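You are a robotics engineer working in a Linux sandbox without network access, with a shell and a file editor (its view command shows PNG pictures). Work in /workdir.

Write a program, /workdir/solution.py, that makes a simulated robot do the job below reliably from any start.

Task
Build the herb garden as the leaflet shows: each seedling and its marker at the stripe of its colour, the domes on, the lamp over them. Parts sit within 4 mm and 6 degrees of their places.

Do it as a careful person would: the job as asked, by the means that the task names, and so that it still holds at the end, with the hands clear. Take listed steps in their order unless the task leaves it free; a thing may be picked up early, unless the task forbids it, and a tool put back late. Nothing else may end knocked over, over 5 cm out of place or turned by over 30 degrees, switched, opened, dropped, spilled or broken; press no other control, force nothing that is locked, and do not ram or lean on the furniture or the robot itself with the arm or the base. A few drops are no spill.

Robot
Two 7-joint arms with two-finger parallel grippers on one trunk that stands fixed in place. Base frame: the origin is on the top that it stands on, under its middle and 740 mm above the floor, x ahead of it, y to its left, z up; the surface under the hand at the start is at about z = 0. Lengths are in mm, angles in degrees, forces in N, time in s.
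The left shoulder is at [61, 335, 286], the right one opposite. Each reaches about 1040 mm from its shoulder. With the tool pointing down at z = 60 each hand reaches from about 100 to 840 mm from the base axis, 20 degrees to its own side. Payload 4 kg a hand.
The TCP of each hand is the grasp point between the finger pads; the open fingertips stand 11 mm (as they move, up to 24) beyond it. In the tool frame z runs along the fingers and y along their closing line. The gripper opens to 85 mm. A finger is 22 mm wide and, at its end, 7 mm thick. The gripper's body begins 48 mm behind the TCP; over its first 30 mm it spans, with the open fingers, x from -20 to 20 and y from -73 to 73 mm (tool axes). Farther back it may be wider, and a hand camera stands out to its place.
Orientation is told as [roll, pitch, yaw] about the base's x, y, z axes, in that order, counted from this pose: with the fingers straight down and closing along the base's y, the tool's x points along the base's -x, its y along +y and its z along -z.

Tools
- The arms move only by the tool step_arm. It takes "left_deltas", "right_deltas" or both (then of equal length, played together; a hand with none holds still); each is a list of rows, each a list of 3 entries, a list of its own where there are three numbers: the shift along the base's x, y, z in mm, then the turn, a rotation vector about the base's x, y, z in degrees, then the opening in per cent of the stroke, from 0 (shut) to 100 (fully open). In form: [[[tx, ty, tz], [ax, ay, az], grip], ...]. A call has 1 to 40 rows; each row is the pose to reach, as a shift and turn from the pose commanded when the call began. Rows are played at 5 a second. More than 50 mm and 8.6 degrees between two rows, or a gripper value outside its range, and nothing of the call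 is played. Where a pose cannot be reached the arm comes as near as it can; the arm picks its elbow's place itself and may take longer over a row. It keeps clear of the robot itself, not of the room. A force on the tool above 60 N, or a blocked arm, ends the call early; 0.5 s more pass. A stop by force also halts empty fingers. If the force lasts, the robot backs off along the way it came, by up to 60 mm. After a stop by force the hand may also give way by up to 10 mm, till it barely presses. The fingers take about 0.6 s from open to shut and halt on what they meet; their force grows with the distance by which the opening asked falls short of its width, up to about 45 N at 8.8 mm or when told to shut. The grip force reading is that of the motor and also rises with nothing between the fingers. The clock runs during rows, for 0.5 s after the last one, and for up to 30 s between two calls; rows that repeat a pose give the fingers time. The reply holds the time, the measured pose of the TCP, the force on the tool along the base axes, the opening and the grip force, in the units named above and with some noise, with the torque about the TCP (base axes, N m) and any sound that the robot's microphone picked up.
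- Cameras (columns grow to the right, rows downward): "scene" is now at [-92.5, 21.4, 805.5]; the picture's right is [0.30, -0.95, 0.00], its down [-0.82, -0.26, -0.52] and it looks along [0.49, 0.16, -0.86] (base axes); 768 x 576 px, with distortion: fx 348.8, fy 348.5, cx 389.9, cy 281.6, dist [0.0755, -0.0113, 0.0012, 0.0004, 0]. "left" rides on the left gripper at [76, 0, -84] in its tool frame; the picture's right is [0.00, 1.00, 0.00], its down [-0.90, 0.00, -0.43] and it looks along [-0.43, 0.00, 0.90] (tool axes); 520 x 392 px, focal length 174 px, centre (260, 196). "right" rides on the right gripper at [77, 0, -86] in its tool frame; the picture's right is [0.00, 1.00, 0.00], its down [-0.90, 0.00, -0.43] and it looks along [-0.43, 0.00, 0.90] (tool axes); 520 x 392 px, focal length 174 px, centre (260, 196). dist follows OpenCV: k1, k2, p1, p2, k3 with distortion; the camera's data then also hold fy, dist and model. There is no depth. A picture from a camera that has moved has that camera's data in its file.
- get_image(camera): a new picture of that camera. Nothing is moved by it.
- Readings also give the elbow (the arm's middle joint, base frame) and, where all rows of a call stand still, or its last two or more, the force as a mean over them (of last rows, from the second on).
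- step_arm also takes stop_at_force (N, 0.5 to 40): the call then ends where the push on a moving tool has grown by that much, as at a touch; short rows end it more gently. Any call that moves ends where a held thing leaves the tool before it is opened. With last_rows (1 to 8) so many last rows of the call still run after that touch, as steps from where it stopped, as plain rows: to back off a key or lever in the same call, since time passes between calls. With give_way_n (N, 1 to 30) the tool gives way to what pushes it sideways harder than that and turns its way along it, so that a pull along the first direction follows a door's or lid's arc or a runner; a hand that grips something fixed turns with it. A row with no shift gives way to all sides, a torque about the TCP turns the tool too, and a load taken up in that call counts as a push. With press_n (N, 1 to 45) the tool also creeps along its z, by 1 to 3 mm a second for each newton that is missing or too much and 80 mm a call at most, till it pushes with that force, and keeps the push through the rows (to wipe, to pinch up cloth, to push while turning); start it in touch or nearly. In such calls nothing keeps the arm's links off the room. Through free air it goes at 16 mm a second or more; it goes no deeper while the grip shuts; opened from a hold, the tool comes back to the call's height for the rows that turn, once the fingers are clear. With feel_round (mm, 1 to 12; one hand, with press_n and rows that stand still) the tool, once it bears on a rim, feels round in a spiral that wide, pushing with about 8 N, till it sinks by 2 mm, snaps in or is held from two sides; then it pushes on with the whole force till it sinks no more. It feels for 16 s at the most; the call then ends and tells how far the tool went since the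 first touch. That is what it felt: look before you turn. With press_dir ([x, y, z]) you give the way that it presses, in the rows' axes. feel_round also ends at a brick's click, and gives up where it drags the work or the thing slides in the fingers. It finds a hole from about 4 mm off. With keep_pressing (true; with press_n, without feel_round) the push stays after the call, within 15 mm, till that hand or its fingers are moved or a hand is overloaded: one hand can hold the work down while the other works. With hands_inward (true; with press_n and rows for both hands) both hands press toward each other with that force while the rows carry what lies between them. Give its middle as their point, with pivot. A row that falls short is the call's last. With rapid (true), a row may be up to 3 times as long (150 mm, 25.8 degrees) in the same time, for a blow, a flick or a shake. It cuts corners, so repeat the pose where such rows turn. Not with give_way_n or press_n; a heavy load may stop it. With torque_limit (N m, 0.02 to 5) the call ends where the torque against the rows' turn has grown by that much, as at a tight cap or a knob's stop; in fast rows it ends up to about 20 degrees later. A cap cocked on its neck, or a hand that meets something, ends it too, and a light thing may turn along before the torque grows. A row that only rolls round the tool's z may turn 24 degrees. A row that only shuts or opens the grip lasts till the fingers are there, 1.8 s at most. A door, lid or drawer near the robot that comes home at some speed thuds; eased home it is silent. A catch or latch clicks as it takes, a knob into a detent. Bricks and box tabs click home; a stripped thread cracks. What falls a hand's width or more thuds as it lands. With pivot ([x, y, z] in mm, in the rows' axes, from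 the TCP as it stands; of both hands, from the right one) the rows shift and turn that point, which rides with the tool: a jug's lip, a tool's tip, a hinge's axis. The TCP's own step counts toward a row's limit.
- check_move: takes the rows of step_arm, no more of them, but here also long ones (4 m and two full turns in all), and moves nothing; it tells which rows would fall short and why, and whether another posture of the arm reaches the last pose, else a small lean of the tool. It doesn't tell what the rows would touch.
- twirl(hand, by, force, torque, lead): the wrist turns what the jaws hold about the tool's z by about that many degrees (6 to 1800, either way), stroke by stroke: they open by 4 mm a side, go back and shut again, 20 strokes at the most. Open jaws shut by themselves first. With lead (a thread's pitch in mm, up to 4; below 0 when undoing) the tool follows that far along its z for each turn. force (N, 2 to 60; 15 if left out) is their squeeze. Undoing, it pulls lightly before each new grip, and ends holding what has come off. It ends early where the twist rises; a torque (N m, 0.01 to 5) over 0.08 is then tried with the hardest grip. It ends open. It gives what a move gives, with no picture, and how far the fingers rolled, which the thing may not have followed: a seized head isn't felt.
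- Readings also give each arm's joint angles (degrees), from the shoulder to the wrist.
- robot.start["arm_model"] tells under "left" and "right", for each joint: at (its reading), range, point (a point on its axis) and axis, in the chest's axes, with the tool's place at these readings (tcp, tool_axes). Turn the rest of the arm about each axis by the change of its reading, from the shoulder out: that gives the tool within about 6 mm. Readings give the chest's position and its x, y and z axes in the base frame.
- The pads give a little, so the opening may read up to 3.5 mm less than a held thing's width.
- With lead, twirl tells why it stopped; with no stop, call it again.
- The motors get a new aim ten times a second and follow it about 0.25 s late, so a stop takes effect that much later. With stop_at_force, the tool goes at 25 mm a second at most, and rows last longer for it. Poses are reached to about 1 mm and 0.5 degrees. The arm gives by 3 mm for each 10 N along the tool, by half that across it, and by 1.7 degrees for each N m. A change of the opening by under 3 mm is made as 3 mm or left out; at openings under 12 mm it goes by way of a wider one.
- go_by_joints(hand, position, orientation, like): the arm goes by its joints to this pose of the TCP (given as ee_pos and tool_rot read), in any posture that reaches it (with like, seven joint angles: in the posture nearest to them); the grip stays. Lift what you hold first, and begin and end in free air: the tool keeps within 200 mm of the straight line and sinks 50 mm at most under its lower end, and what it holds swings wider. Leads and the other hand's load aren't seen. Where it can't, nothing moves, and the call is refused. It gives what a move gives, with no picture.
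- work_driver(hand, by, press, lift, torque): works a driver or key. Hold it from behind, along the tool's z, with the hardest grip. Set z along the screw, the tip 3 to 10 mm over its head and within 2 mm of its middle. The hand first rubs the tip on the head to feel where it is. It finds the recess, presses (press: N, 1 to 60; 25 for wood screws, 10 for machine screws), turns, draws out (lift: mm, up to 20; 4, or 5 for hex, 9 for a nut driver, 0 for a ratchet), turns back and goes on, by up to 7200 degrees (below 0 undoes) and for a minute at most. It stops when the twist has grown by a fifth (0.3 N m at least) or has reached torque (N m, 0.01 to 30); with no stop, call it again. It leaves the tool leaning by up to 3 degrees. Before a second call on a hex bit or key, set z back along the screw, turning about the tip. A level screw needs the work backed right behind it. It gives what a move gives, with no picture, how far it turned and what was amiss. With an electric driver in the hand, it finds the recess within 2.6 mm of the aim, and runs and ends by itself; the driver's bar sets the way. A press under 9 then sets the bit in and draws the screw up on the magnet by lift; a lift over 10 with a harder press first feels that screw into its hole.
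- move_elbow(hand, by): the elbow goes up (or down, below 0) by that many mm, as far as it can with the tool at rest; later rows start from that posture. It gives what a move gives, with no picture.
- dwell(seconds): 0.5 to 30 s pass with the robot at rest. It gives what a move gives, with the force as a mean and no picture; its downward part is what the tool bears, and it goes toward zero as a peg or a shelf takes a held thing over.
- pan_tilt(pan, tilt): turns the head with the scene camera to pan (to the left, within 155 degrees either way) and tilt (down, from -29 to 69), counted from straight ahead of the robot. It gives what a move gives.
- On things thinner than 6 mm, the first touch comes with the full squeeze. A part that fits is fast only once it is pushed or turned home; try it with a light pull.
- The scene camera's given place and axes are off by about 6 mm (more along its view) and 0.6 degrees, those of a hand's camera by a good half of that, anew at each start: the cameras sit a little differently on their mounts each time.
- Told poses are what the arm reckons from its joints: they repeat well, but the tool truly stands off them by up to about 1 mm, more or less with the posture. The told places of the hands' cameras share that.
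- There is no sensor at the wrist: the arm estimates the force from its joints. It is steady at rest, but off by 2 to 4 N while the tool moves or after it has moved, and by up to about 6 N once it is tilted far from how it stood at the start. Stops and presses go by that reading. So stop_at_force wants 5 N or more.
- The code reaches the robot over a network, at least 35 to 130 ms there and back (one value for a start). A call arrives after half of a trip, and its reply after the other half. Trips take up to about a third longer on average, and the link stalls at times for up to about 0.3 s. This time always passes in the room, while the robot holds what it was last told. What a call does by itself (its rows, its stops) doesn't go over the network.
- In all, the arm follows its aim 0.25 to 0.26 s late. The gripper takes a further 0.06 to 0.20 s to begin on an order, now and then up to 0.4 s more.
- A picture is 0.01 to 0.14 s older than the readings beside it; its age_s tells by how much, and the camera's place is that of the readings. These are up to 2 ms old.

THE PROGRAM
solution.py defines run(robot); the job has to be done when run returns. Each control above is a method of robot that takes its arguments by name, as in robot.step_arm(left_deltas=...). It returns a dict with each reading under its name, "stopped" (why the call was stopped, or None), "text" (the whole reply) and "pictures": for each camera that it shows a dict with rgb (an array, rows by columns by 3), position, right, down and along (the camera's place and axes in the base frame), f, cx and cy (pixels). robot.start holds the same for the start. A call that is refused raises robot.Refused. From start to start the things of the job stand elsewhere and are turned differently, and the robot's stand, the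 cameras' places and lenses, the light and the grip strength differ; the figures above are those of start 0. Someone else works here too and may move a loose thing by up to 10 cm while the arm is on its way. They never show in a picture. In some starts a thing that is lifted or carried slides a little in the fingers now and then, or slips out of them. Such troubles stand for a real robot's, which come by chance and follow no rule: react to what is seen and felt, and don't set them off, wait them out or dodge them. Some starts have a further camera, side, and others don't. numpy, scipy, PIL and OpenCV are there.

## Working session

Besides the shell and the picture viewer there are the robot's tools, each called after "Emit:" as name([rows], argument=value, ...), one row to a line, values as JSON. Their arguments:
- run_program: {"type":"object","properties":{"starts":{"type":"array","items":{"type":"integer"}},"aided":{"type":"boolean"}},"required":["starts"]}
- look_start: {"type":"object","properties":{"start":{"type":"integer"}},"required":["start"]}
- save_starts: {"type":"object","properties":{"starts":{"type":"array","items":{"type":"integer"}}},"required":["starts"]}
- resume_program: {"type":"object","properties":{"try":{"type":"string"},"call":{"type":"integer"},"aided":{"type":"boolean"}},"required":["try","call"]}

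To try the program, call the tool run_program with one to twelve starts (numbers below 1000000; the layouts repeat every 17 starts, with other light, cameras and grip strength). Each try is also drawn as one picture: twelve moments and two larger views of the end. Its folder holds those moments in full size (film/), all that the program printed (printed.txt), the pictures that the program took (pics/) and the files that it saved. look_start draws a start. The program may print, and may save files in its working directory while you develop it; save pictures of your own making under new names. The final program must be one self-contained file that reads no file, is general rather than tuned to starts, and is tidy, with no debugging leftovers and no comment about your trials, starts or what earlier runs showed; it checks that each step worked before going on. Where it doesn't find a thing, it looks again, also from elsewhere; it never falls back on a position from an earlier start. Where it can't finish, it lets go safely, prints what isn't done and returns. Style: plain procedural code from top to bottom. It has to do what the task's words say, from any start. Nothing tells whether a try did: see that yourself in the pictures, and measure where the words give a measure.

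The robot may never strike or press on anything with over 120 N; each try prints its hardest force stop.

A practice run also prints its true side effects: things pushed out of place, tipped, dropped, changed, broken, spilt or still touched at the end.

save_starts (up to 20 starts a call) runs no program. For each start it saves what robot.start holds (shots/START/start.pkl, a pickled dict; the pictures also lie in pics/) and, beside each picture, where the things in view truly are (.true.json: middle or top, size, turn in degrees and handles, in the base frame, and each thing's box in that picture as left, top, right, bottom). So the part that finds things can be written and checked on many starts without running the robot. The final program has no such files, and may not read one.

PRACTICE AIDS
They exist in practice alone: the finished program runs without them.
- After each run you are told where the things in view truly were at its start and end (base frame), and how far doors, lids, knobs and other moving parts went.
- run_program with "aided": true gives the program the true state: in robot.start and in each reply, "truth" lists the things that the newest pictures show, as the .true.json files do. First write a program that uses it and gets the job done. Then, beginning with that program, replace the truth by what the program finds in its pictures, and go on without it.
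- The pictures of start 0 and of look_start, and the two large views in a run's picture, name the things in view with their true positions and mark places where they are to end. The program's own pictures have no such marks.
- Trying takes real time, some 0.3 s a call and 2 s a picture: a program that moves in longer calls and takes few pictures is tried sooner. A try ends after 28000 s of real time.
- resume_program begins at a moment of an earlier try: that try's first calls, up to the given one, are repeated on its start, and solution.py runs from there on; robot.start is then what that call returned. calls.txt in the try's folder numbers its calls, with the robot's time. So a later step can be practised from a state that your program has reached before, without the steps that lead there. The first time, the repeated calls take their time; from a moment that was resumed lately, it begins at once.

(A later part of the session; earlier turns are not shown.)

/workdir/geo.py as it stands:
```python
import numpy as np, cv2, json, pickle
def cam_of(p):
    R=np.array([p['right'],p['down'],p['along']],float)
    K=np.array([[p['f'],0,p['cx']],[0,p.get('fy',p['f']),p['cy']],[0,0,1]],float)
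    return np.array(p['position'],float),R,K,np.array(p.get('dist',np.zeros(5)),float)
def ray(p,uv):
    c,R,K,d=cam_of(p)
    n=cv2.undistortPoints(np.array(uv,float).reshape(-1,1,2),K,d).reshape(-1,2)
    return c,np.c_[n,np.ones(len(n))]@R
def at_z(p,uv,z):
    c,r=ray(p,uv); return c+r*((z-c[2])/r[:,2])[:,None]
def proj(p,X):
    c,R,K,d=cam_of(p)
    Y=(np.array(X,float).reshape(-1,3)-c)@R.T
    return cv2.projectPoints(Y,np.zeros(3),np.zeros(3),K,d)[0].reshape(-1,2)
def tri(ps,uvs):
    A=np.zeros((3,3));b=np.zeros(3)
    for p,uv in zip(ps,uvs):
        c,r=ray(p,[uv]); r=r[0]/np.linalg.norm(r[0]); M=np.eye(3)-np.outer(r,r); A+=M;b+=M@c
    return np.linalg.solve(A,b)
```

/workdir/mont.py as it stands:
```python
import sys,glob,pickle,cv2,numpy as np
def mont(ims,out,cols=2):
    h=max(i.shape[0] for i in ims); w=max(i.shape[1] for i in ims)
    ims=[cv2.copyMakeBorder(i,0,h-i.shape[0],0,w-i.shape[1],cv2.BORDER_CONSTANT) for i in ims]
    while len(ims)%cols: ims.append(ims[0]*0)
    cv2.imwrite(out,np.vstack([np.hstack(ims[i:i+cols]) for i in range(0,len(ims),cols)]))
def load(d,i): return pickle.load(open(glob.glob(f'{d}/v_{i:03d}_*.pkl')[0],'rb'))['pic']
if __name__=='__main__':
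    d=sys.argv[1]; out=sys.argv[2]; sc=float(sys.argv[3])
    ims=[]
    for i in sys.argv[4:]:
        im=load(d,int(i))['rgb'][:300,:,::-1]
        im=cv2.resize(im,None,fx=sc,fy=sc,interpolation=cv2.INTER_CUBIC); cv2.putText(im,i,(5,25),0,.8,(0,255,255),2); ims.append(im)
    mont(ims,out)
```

View /workdir/tmp/a.png

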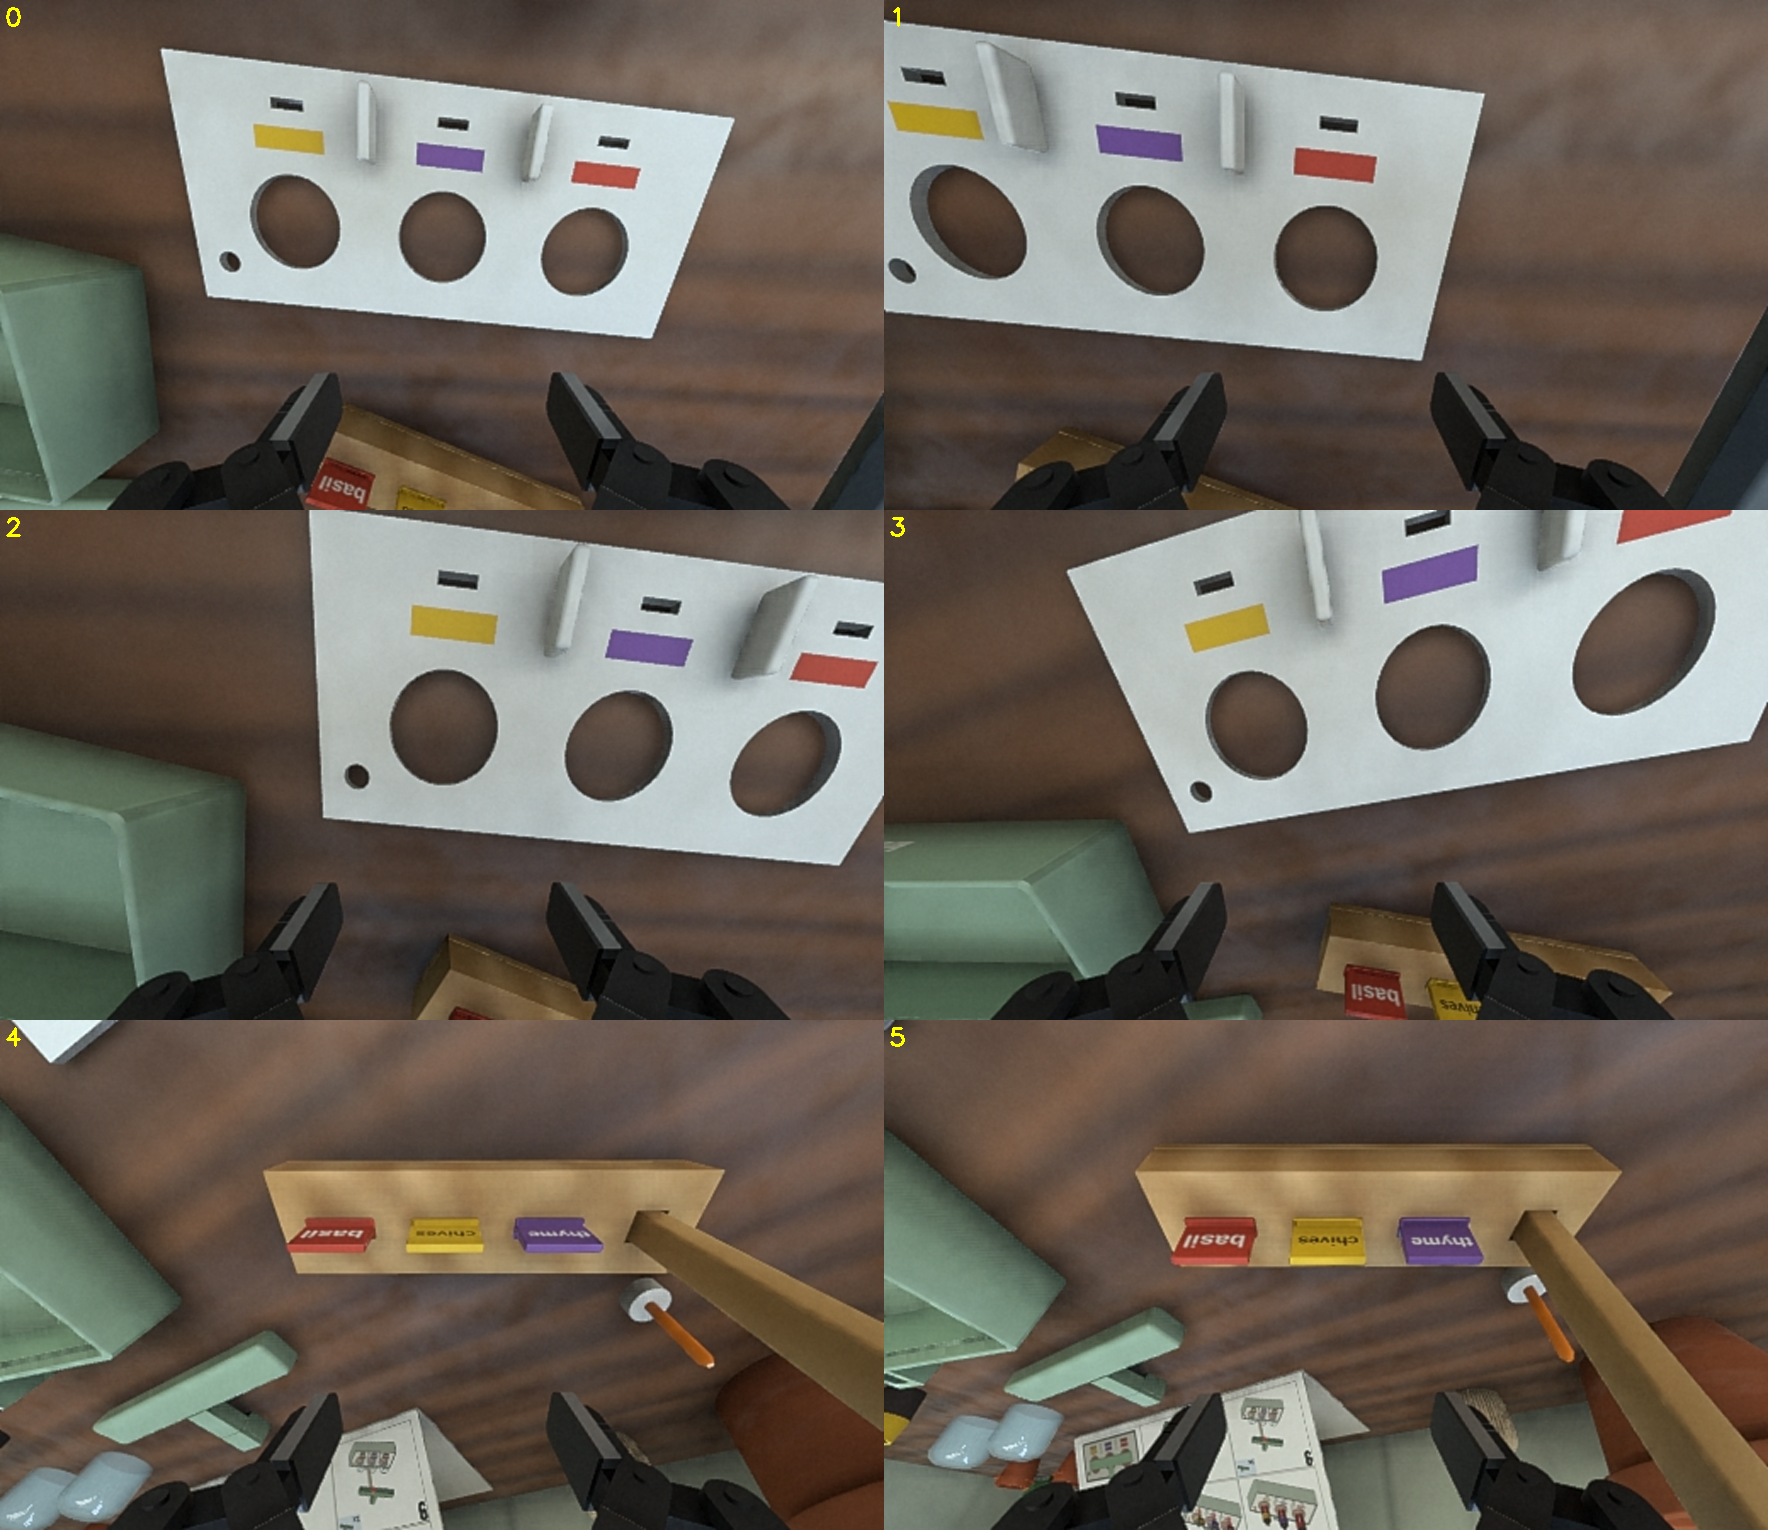

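View /workdir/tmp/b.png

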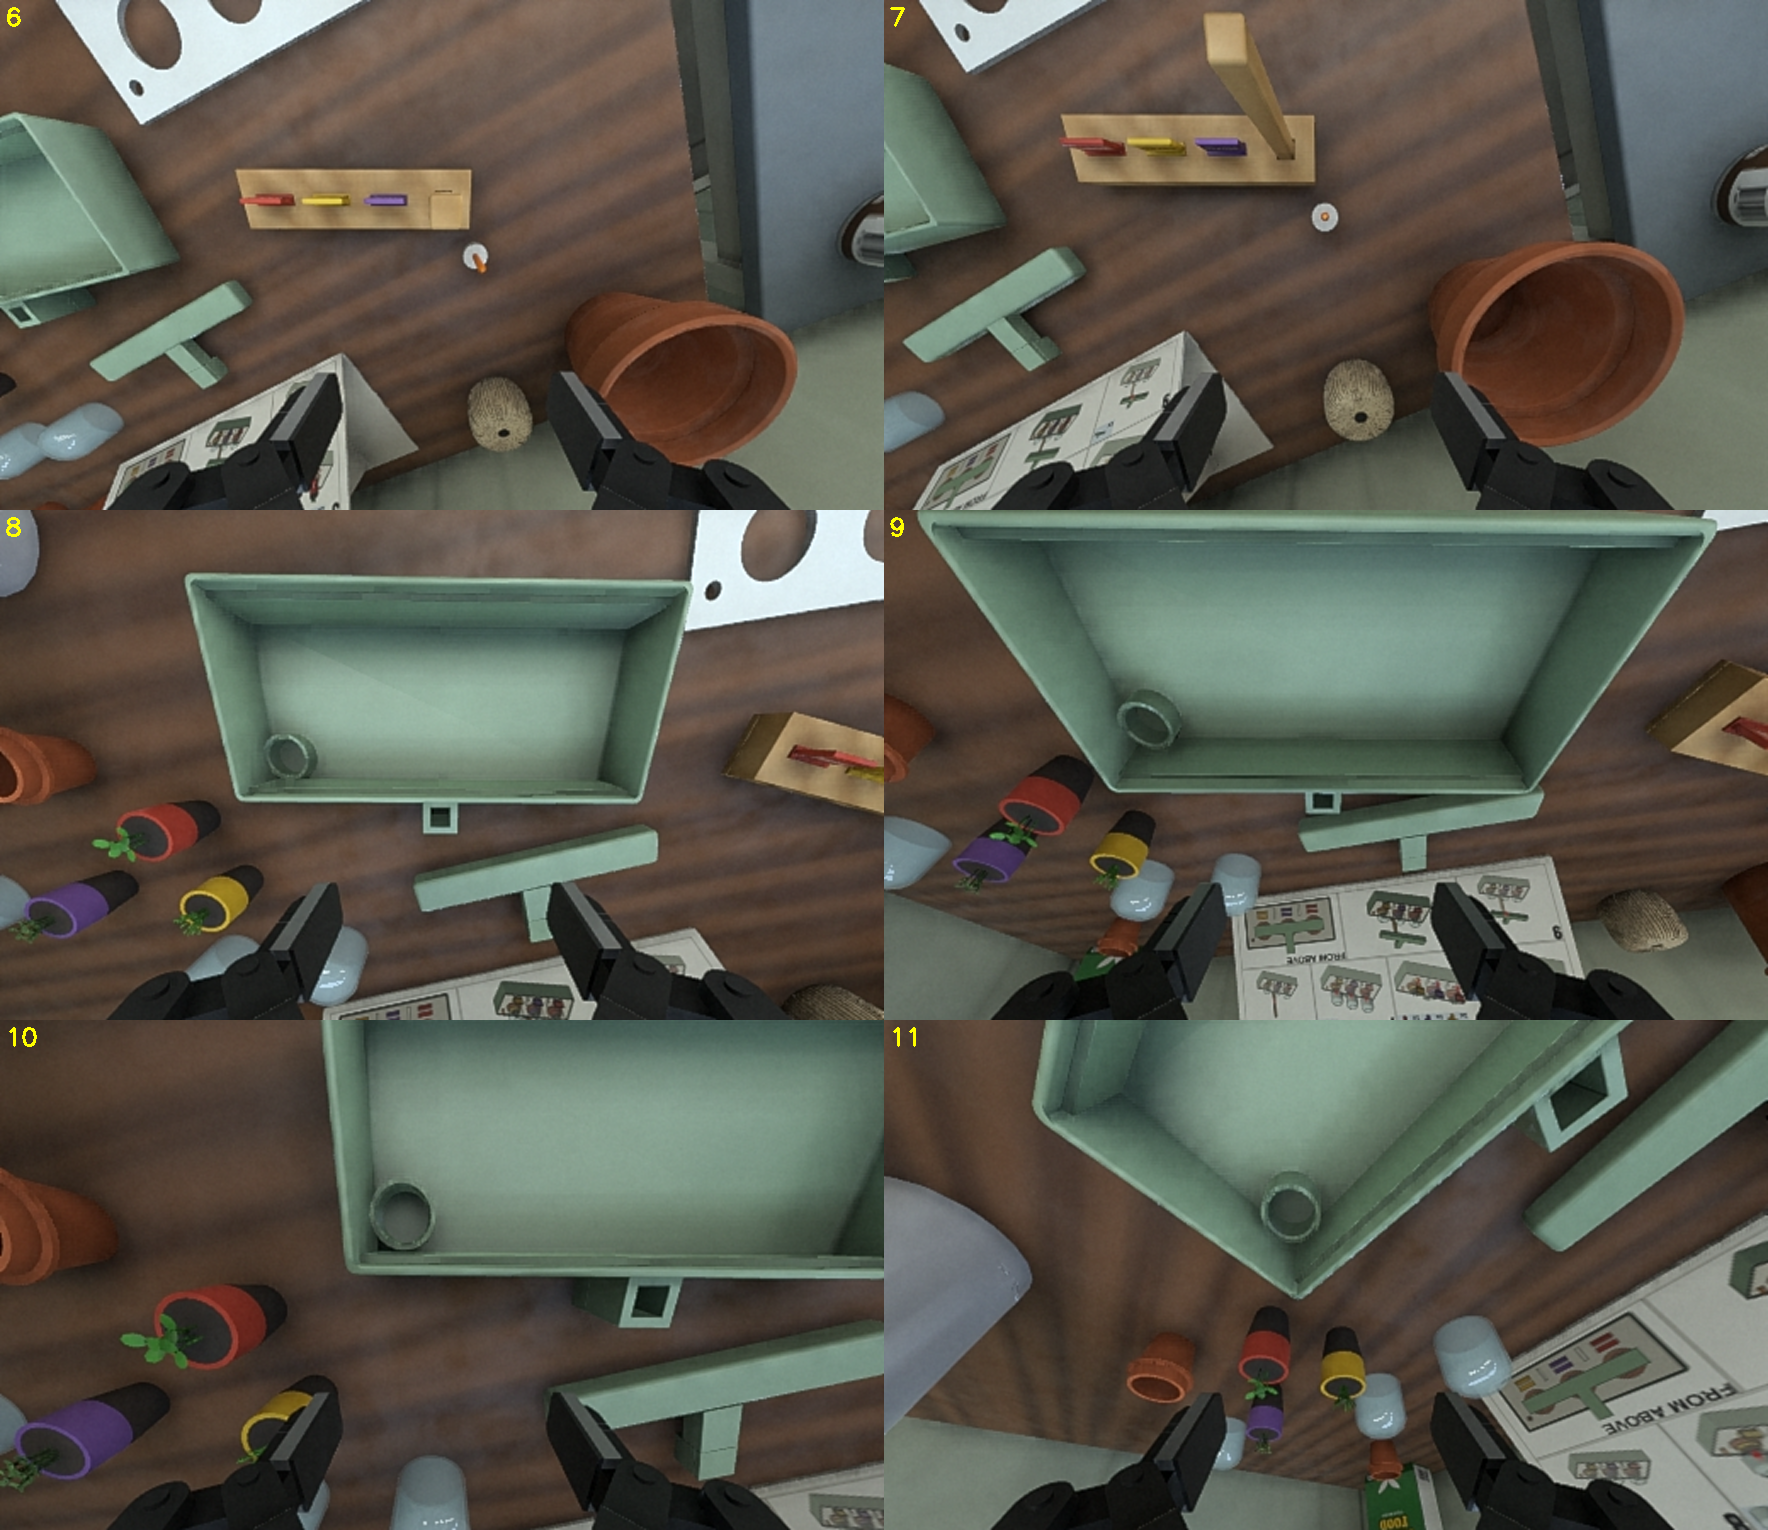

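View /workdir/tmp/c.png

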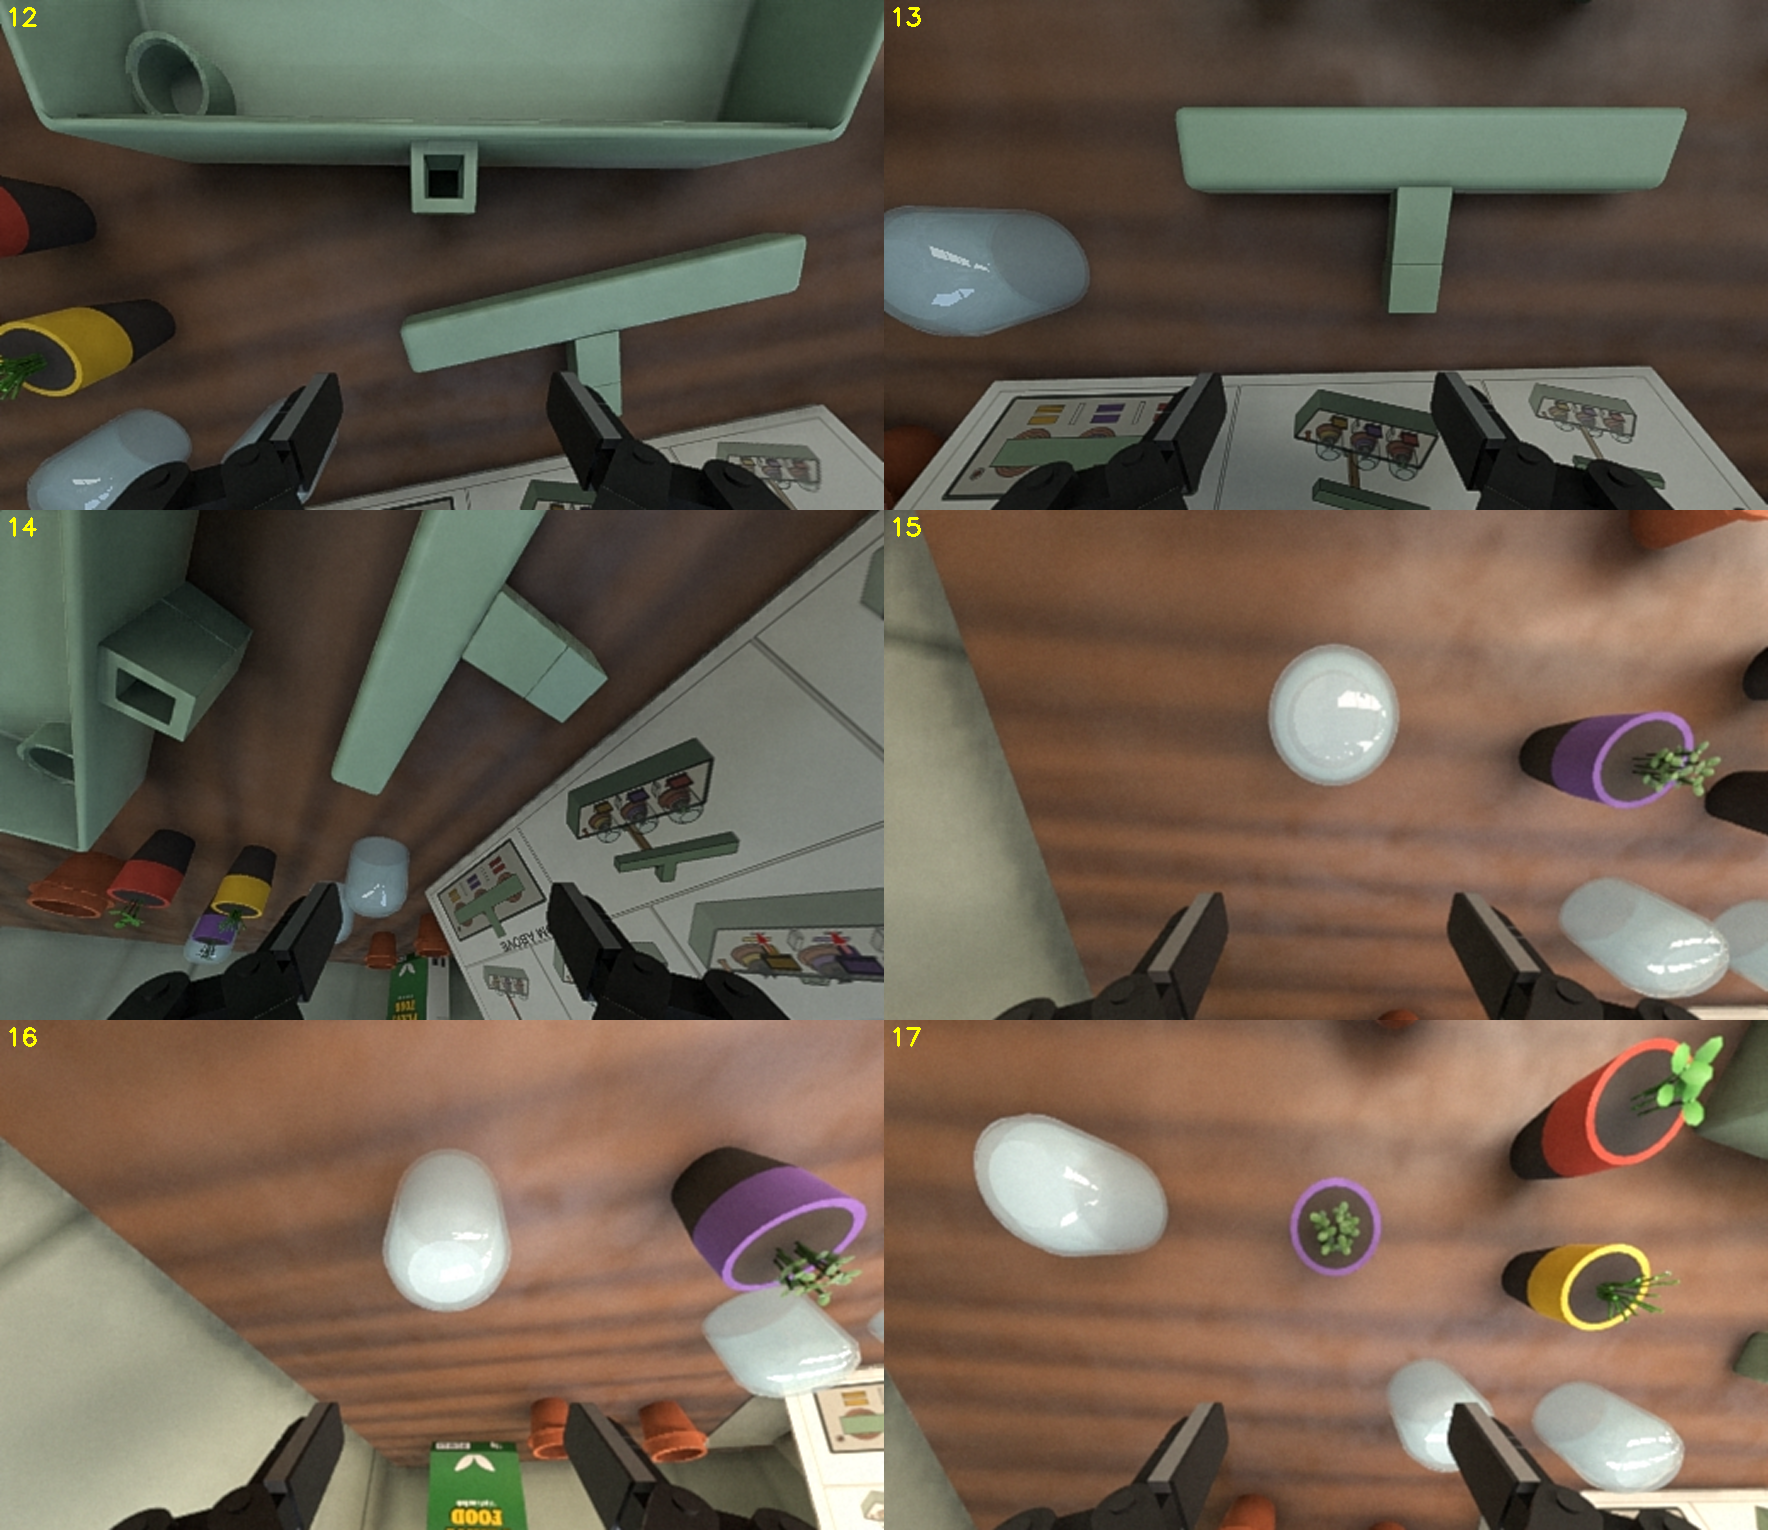

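View /workdir/tmp/d.png

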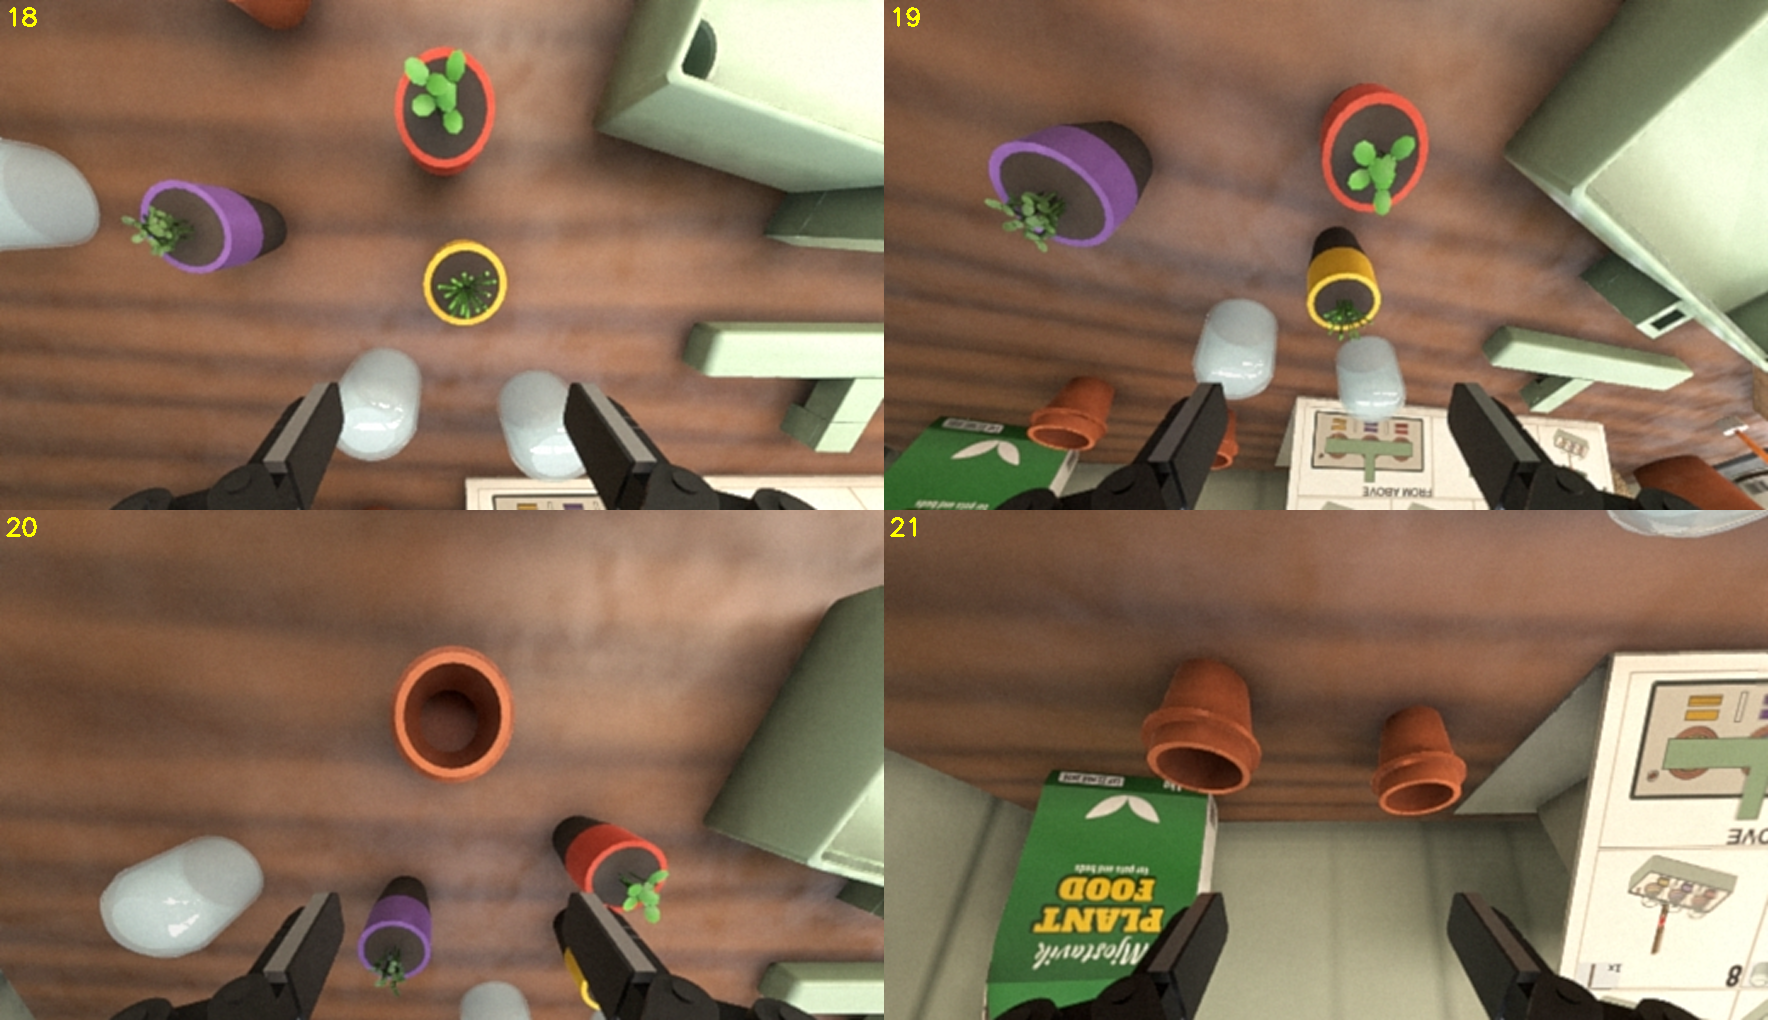

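```bash
cd /workdir; cat > rect.py <<'EOF'
from geo import *
from mont import *
def rectify(p,c,yaw,z,xr,yr,s=4,grid=10):
    xs=np.arange(xr[0],xr[1],1/s); ys=np.arange(yr[1],yr[0],-1/s)
    X,Y=np.meshgrid(xs,ys); a=np.radians(yaw)
    W=np.stack([c[0]+X*np.cos(a)-Y*np.sin(a),c[1]+X*np.sin(a)+Y*np.cos(a),X*0+z],-1).reshape(-1,3)
    cc,R,K,d=cam_of(p); Q=(W-cc)@R.T; uv=(Q[:,:2]/Q[:,2:]*K[0,0]+K[:2,2]-.5).reshape(*X.shape,2).astype(np.float32)
    im=cv2.remap(p['rgb'][:,:,::-1].copy(),uv[...,0],uv[...,1],cv2.INTER_CUBIC)
    for x in range(int(np.ceil(xr[0]/grid))*grid,int(xr[1]),grid):
        for y in range(int(np.ceil(yr[0]/grid))*grid,int(yr[1]),grid):
            cv2.circle(im,(int((x-xr[0])*s),int((yr[1]-y)*s)),2 if x%50==0 and y%50==0 else 1,(255,0,0) if (x or y) else (0,0,255),-1)
    return im
EOF
python3 -c "
from rect import *
d='runs/004_start1'
mont([rectify(load(d,0),(200,274),-96,6,(-150,150),(-70,70)),rectify(load(d,8),(264,-56),-104,62,(-150,150),(-90,90))],'tmp/a.png',1)
"
```

```text
(no output)
```

View /workdir/tmp/a.png

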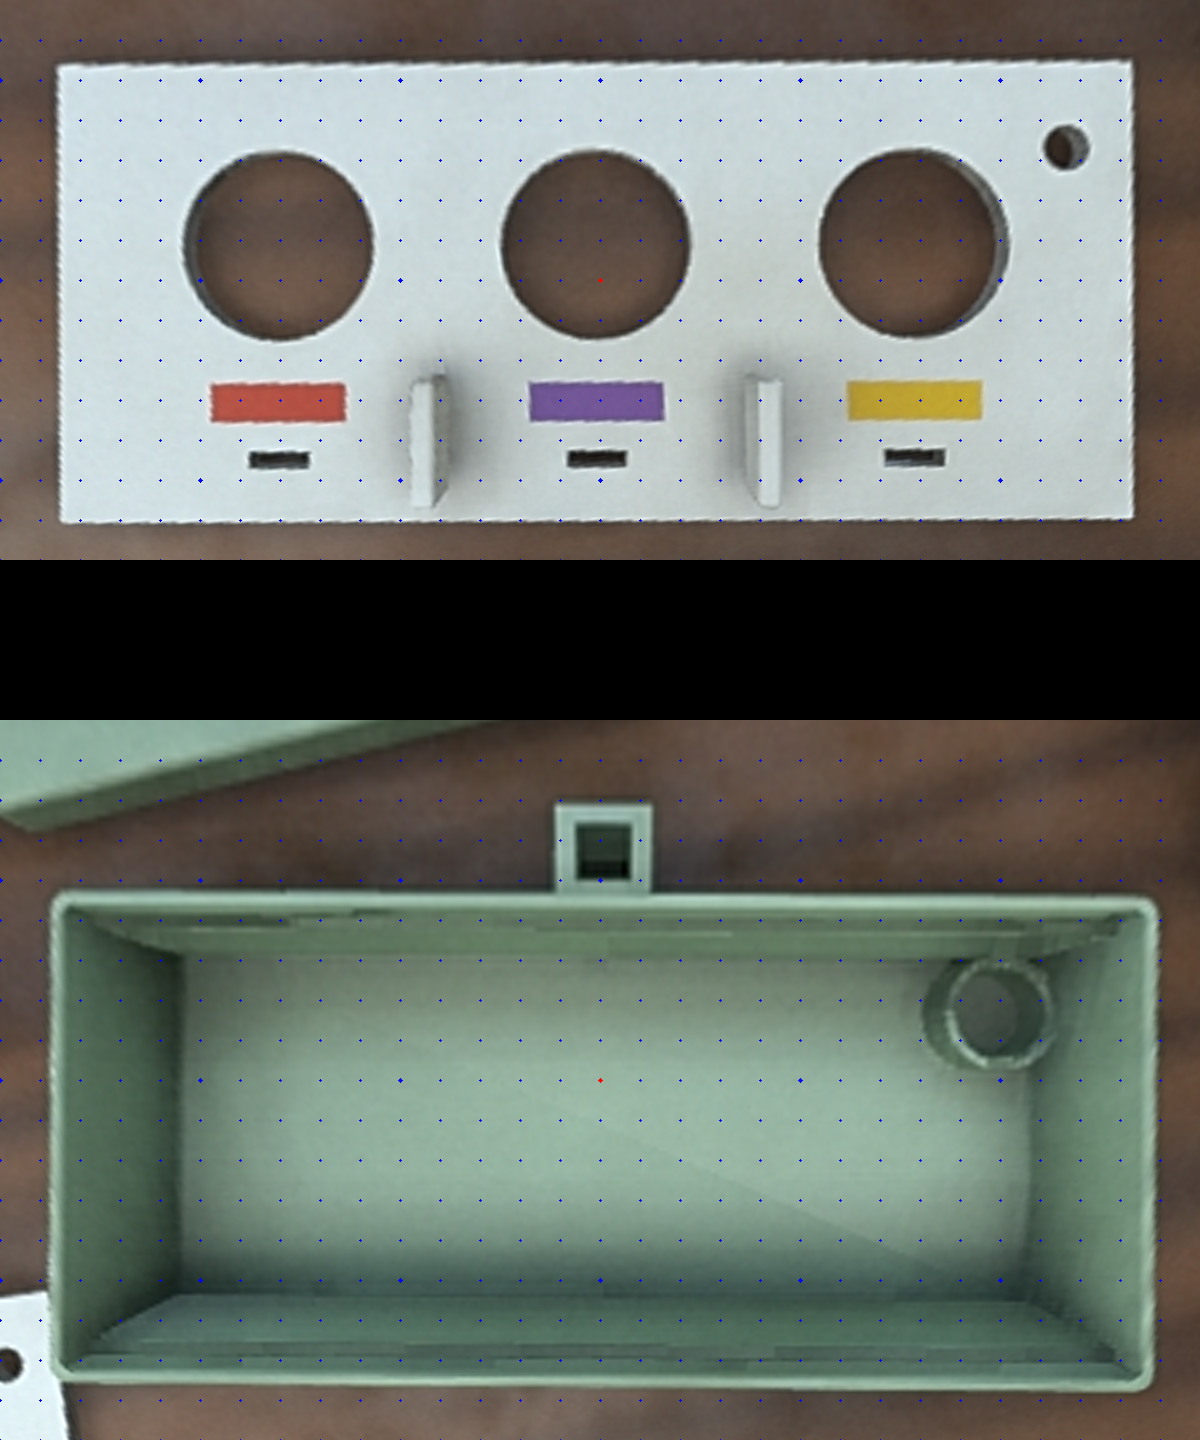

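```bash
cd /workdir; cat > meas.py <<'EOF'
# offline parametric edge fitting, to measure part geometry
import numpy as np, cv2
from scipy.optimize import least_squares
from scipy.spatial.transform import Rotation as Rot
from mont import *
def line(a,b,n=None,trim=.08):
    a=np.array(a,float);b=np.array(b,float); n=n or 10
    t=np.linspace(trim,1-trim,n)[:,None]; return a+(b-a)*t,np.tile((b-a)/np.linalg.norm(b-a),(n,1))
def rect(cx,cy,z,sx,sy,n=(10,10),trim=.12):
    c=[(cx-sx/2,cy-sy/2,z),(cx+sx/2,cy-sy/2,z),(cx+sx/2,cy+sy/2,z),(cx-sx/2,cy+sy/2,z)]
    return cat([line(c[i],c[(i+1)%4],n[i%2],trim) for i in range(4)])
def circ(cx,cy,z,r,n=32,a0=0,a1=360):
    a=np.radians(np.linspace(a0,a1,n,endpoint=False)); return np.c_[cx+r*np.cos(a),cy+r*np.sin(a),z+0*a],np.c_[-np.sin(a),np.cos(a),0*a]
def cat(L): return np.vstack([l[0] for l in L]),np.vstack([l[1] for l in L])
def place(m,x,y,yaw,z=0):
    R=Rot.from_euler('z',yaw,degrees=True).as_matrix(); return m[0]@R.T+[x,y,z],m[1]@R.T
def camera(p,q,pre):
    R=np.array([p['right'],p['down'],p['along']],float); c=np.array(p['position'],float)
    c=c+np.array([q[pre+'tx'],q[pre+'ty'],q[pre+'tz']])@R
    R=Rot.from_rotvec([q[pre+'rx'],q[pre+'ry'],q[pre+'rz']],degrees=True).as_matrix()@R
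    return c,R,q.get(pre+'f',174.),q.get('c0',-.5)
def project(cam,P):
    c,R,f,c0=cam; Q=(P-c)@R.T; return Q[:,:2]/np.maximum(Q[:,2:],1)*f+np.array([260,196])+c0
def search(img,uv,n,reach):
    s=np.arange(-reach-1.5,reach+1.51,.25); t=np.c_[-n[:,1],n[:,0]]; prof=0
    for k in(-1,0,1):
        xy=(uv[:,None]+n[:,None]*s[None,:,None]+k*t[:,None]).astype(np.float32)
        prof=prof+cv2.remap(img,xy[...,0],xy[...,1],cv2.INTER_CUBIC,borderMode=cv2.BORDER_REPLICATE)/3
    g=np.linalg.norm(prof[:,4:]-prof[:,:-4],axis=2); s=s[2:-2]
    pk=np.zeros_like(g); pk[:,1:-1]=(g[:,1:-1]>=g[:,2:])&(g[:,1:-1]>g[:,:-2])
    sc=g*pk*np.exp(-.5*(s/(reach*.7))**2); i=np.clip(sc.argmax(1),1,len(s)-2); r=np.arange(len(i))
    a,b,c=g[r,i-1],g[r,i],g[r,i+1]; off=s[i]+.25*np.clip(.5*(a-c)/np.minimum(a-2*b+c,-1e-6),-1,1)
    return off,np.where(sc.max(1)>0,b,0)
def fit(views,model,q,free,reaches=(6,4,3,2,1.5,1.5),thr=8,show=None,prior={},sc=1.7,vmax=215):
    q=dict(q)
    imgs=[p['rgb'].astype(np.float32) for p,_,_ in views]
    for reach in reaches:
        obs=[]
        for (p,pre,key),img in zip(views,imgs):
            cam=camera(p,q,pre); P,T=model(q,key,cam[0]); uv=project(cam,P); t=project(cam,P+T*.1)-uv; t/=np.linalg.norm(t,axis=1)[:,None]+1e-9; n=np.c_[t[:,1],-t[:,0]]
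            off,st=search(img,uv,n,reach)
            ok=(st>thr)&(uv[:,0]>4)&(uv[:,0]<515)&(uv[:,1]>4)&((uv[:,1]<vmax)|((uv[:,1]<270)&((uv[:,0]<150)|(uv[:,0]>370)|(abs(uv[:,0]-262)<50))))
            obs.append((uv+n*off[:,None],n,ok,uv))
        def res(x):
            qq=dict(q); qq.update(zip(free,x)); out=[]
            for (p,pre,key),(e,n,ok,_) in zip(views,obs):
                cam=camera(p,qq,pre); out.append((((project(cam,model(qq,key,cam[0])[0])-e)*n).sum(1))[ok])
            out.append([(qq[k]-m)/s*.3 for k,(m,s) in prior.items()])
            return np.concatenate(out)
        r=least_squares(res,[q[k] for k in free],loss='cauchy',f_scale=max(.25,reach/6),diff_step=None,max_nfev=15)
        q.update(zip(free,r.x))
    sd=np.sqrt(np.diag(np.linalg.pinv(r.jac.T@r.jac)))*.3
    print('n',len(r.fun),'mad',np.median(abs(r.fun)).round(3),' '.join(f'{k}={q[k]:.2f}({s:.2f})' for k,s in zip(free,sd)))
    if show:
        ims=[]
        for (p,pre,key),(e,n,ok,_) in zip(views,obs):
            cam=camera(p,q,pre); uv=project(cam,model(q,key,cam[0])[0])
            im=cv2.resize(p['rgb'][:300,:,::-1],None,fx=sc,fy=sc,interpolation=cv2.INTER_CUBIC)
            for u,o,d in zip(uv,ok,abs(((uv-e)*n).sum(1))):
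                if abs(u).max()<2000: cv2.circle(im,tuple(np.round((u+.5)*sc-.5).astype(int).tolist()),1,(0,255,0) if o and d<.6 else (0,0,255),-1)
            if sc>2:
                lo=np.clip(uv.min(0)-12,0,None)*sc; hi=(uv.max(0)+12)*sc; im=im[int(lo[1]):int(hi[1]),int(lo[0]):int(hi[0])]
            if im.size: ims.append(im)
        mont(ims,show,2 if sc<=2 else 3)
    return q
def cal0(pre): return {pre+k:0. for k in('tx','ty','tz','rx','ry','rz')}|{pre+'f':174.}
EOF
cat > m1.py <<'EOF'
from meas import *
import json
d='runs/004_start1'
def model(q,key,c):
    L=[]
    if 'd' in key:
        z=q['dz']; m=[rect(0,0,z,q['dl'],q['dw'],(30,14),.04),circ(q['fx'],q['fy'],z,q['fr'],12)]
        for i in(-1,0,1):
            x=i*q['pitch']; m+=[circ(x,q['hy'],z,q['hr']),rect(x,q['sy'],z,q['sl'],q['sw'],(8,3)),rect(x,q['ly'],z,q['ll'],q['lw'],(5,1),.3)]
        L.append(place(cat(m),q['dx'],q['dy'],q['da']))
    if 't' in key:
        m=[rect(0,0,q['tz'],q['tl'],q['tw'],(30,14),.04),rect(0,q['ky'],q['kz'],q['ki'],q['ki'],(5,5),.2),rect(0,q['ky'],q['kz'],q['ko'],q['ko'],(6,6),.2),
           circ(q['gx'],q['gy'],q['gz'],q['gi']),circ(q['gx'],q['gy'],q['gz'],q['go'])]
        L.append(place(cat(m),q['tx'],q['ty'],q['ta']))
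    return cat(L)
q=cal0('L')|dict(dx=202.,dy=275.,da=-96.,dz=6.,dl=270.,dw=115.,fx=118.,fy=36.,fr=5.5,pitch=80.,hy=12.,hr=24.,sy=-27.5,sl=34.,sw=10.,ly=-42.,ll=15.,lw=4.,
   tx=249.,ty=-53.,ta=-104.,tz=61.,tl=280.,tw=125.,ky=75.,kz=62.,ki=15.,ko=25.,gx=118.,gy=36.,gz=25.,gi=14.,go=17.)
V=[(load(d,i),'L','d') for i in(0,1,2,3,6,7,8)]
cal=['Ltx','Lty','Ltz','Lrx','Lry','Lrz']
q=fit(V[:4],model,q,['dx','dy','da'],reaches=(8,6,4))
q=fit(V,model,q,['dx','dy','da']+cal,reaches=(4,3,2))
q=fit(V,model,q,['dx','dy','da','dz','dl','dw','fx','fy','fr','hy','hr','sy','sl','sw','ly','ll','lw','Lf']+cal,reaches=(2,1.5,1.5))
V2=[(load(d,i),'L','t') for i in(8,9,10,11,12,14)]
q=fit(V2,model,q,['tx','ty','ta'],reaches=(6,4,3))
q=fit(V2,model,q,['tx','ty','ta','tz','tl','tw','ky','kz','ki','ko','gx','gy','gz','gi','go'],reaches=(4,3,2,1.5,1.5),show='tmp/a.png')
json.dump(q,open('tmp/q1.json','w'))
EOF
time python3 m1.py
```

```text
n 1078 mad 0.538 dx=197.47(0.01) dy=275.36(0.03) da=-95.80(0.01)
n 1260 mad 0.189 dx=201.01(0.12) dy=273.97(0.08) da=-95.94(0.01) Ltx=-1.76(0.09) Lty=4.65(0.12) Ltz=0.30(0.05) Lrx=-0.20(0.02) Lry=-0.12(0.01) Lrz=-0.26(0.01)
n 1259 mad 0.13 dx=201.18(0.19) dy=274.05(0.31) da=-95.93(0.01) dz=6.29(0.67) dl=270.13(0.09) dw=115.18(0.06) fx=118.48(0.08) fy=35.85(0.07) fr=5.65(0.04) hy=11.86(0.03) hr=24.04(0.02) sy=-27.63(0.03) sl=33.82(0.10) sw=9.85(0.03) ly=-42.06(0.03) ll=15.20(0.16) lw=4.37(0.05) Lf=173.21(0.17) Ltx=-1.69(0.30) Lty=4.45(0.44) Ltz=0.35(0.54) Lrx=-0.04(0.03) Lry=-0.12(0.01) Lrz=-0.26(0.01)
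n 850 mad 0.831 tx=250.49(0.04) ty=-54.11(0.04) ta=-103.98(0.02)
n 899 mad 0.362 tx=252.18(0.03) ty=-53.85(0.04) ta=-104.59(0.02) tz=61.71(0.09) tl=279.88(0.18) tw=124.43(0.06) ky=74.25(0.05) kz=56.46(0.05) ki=14.90(0.06) ko=24.82(0.08) gx=117.93(0.08) gy=35.84(0.08) gz=24.98(0.10) gi=13.59(0.05) go=15.92(0.06)
real	0m5.492s
user	0m9.624s
sys	0m0.108s
```

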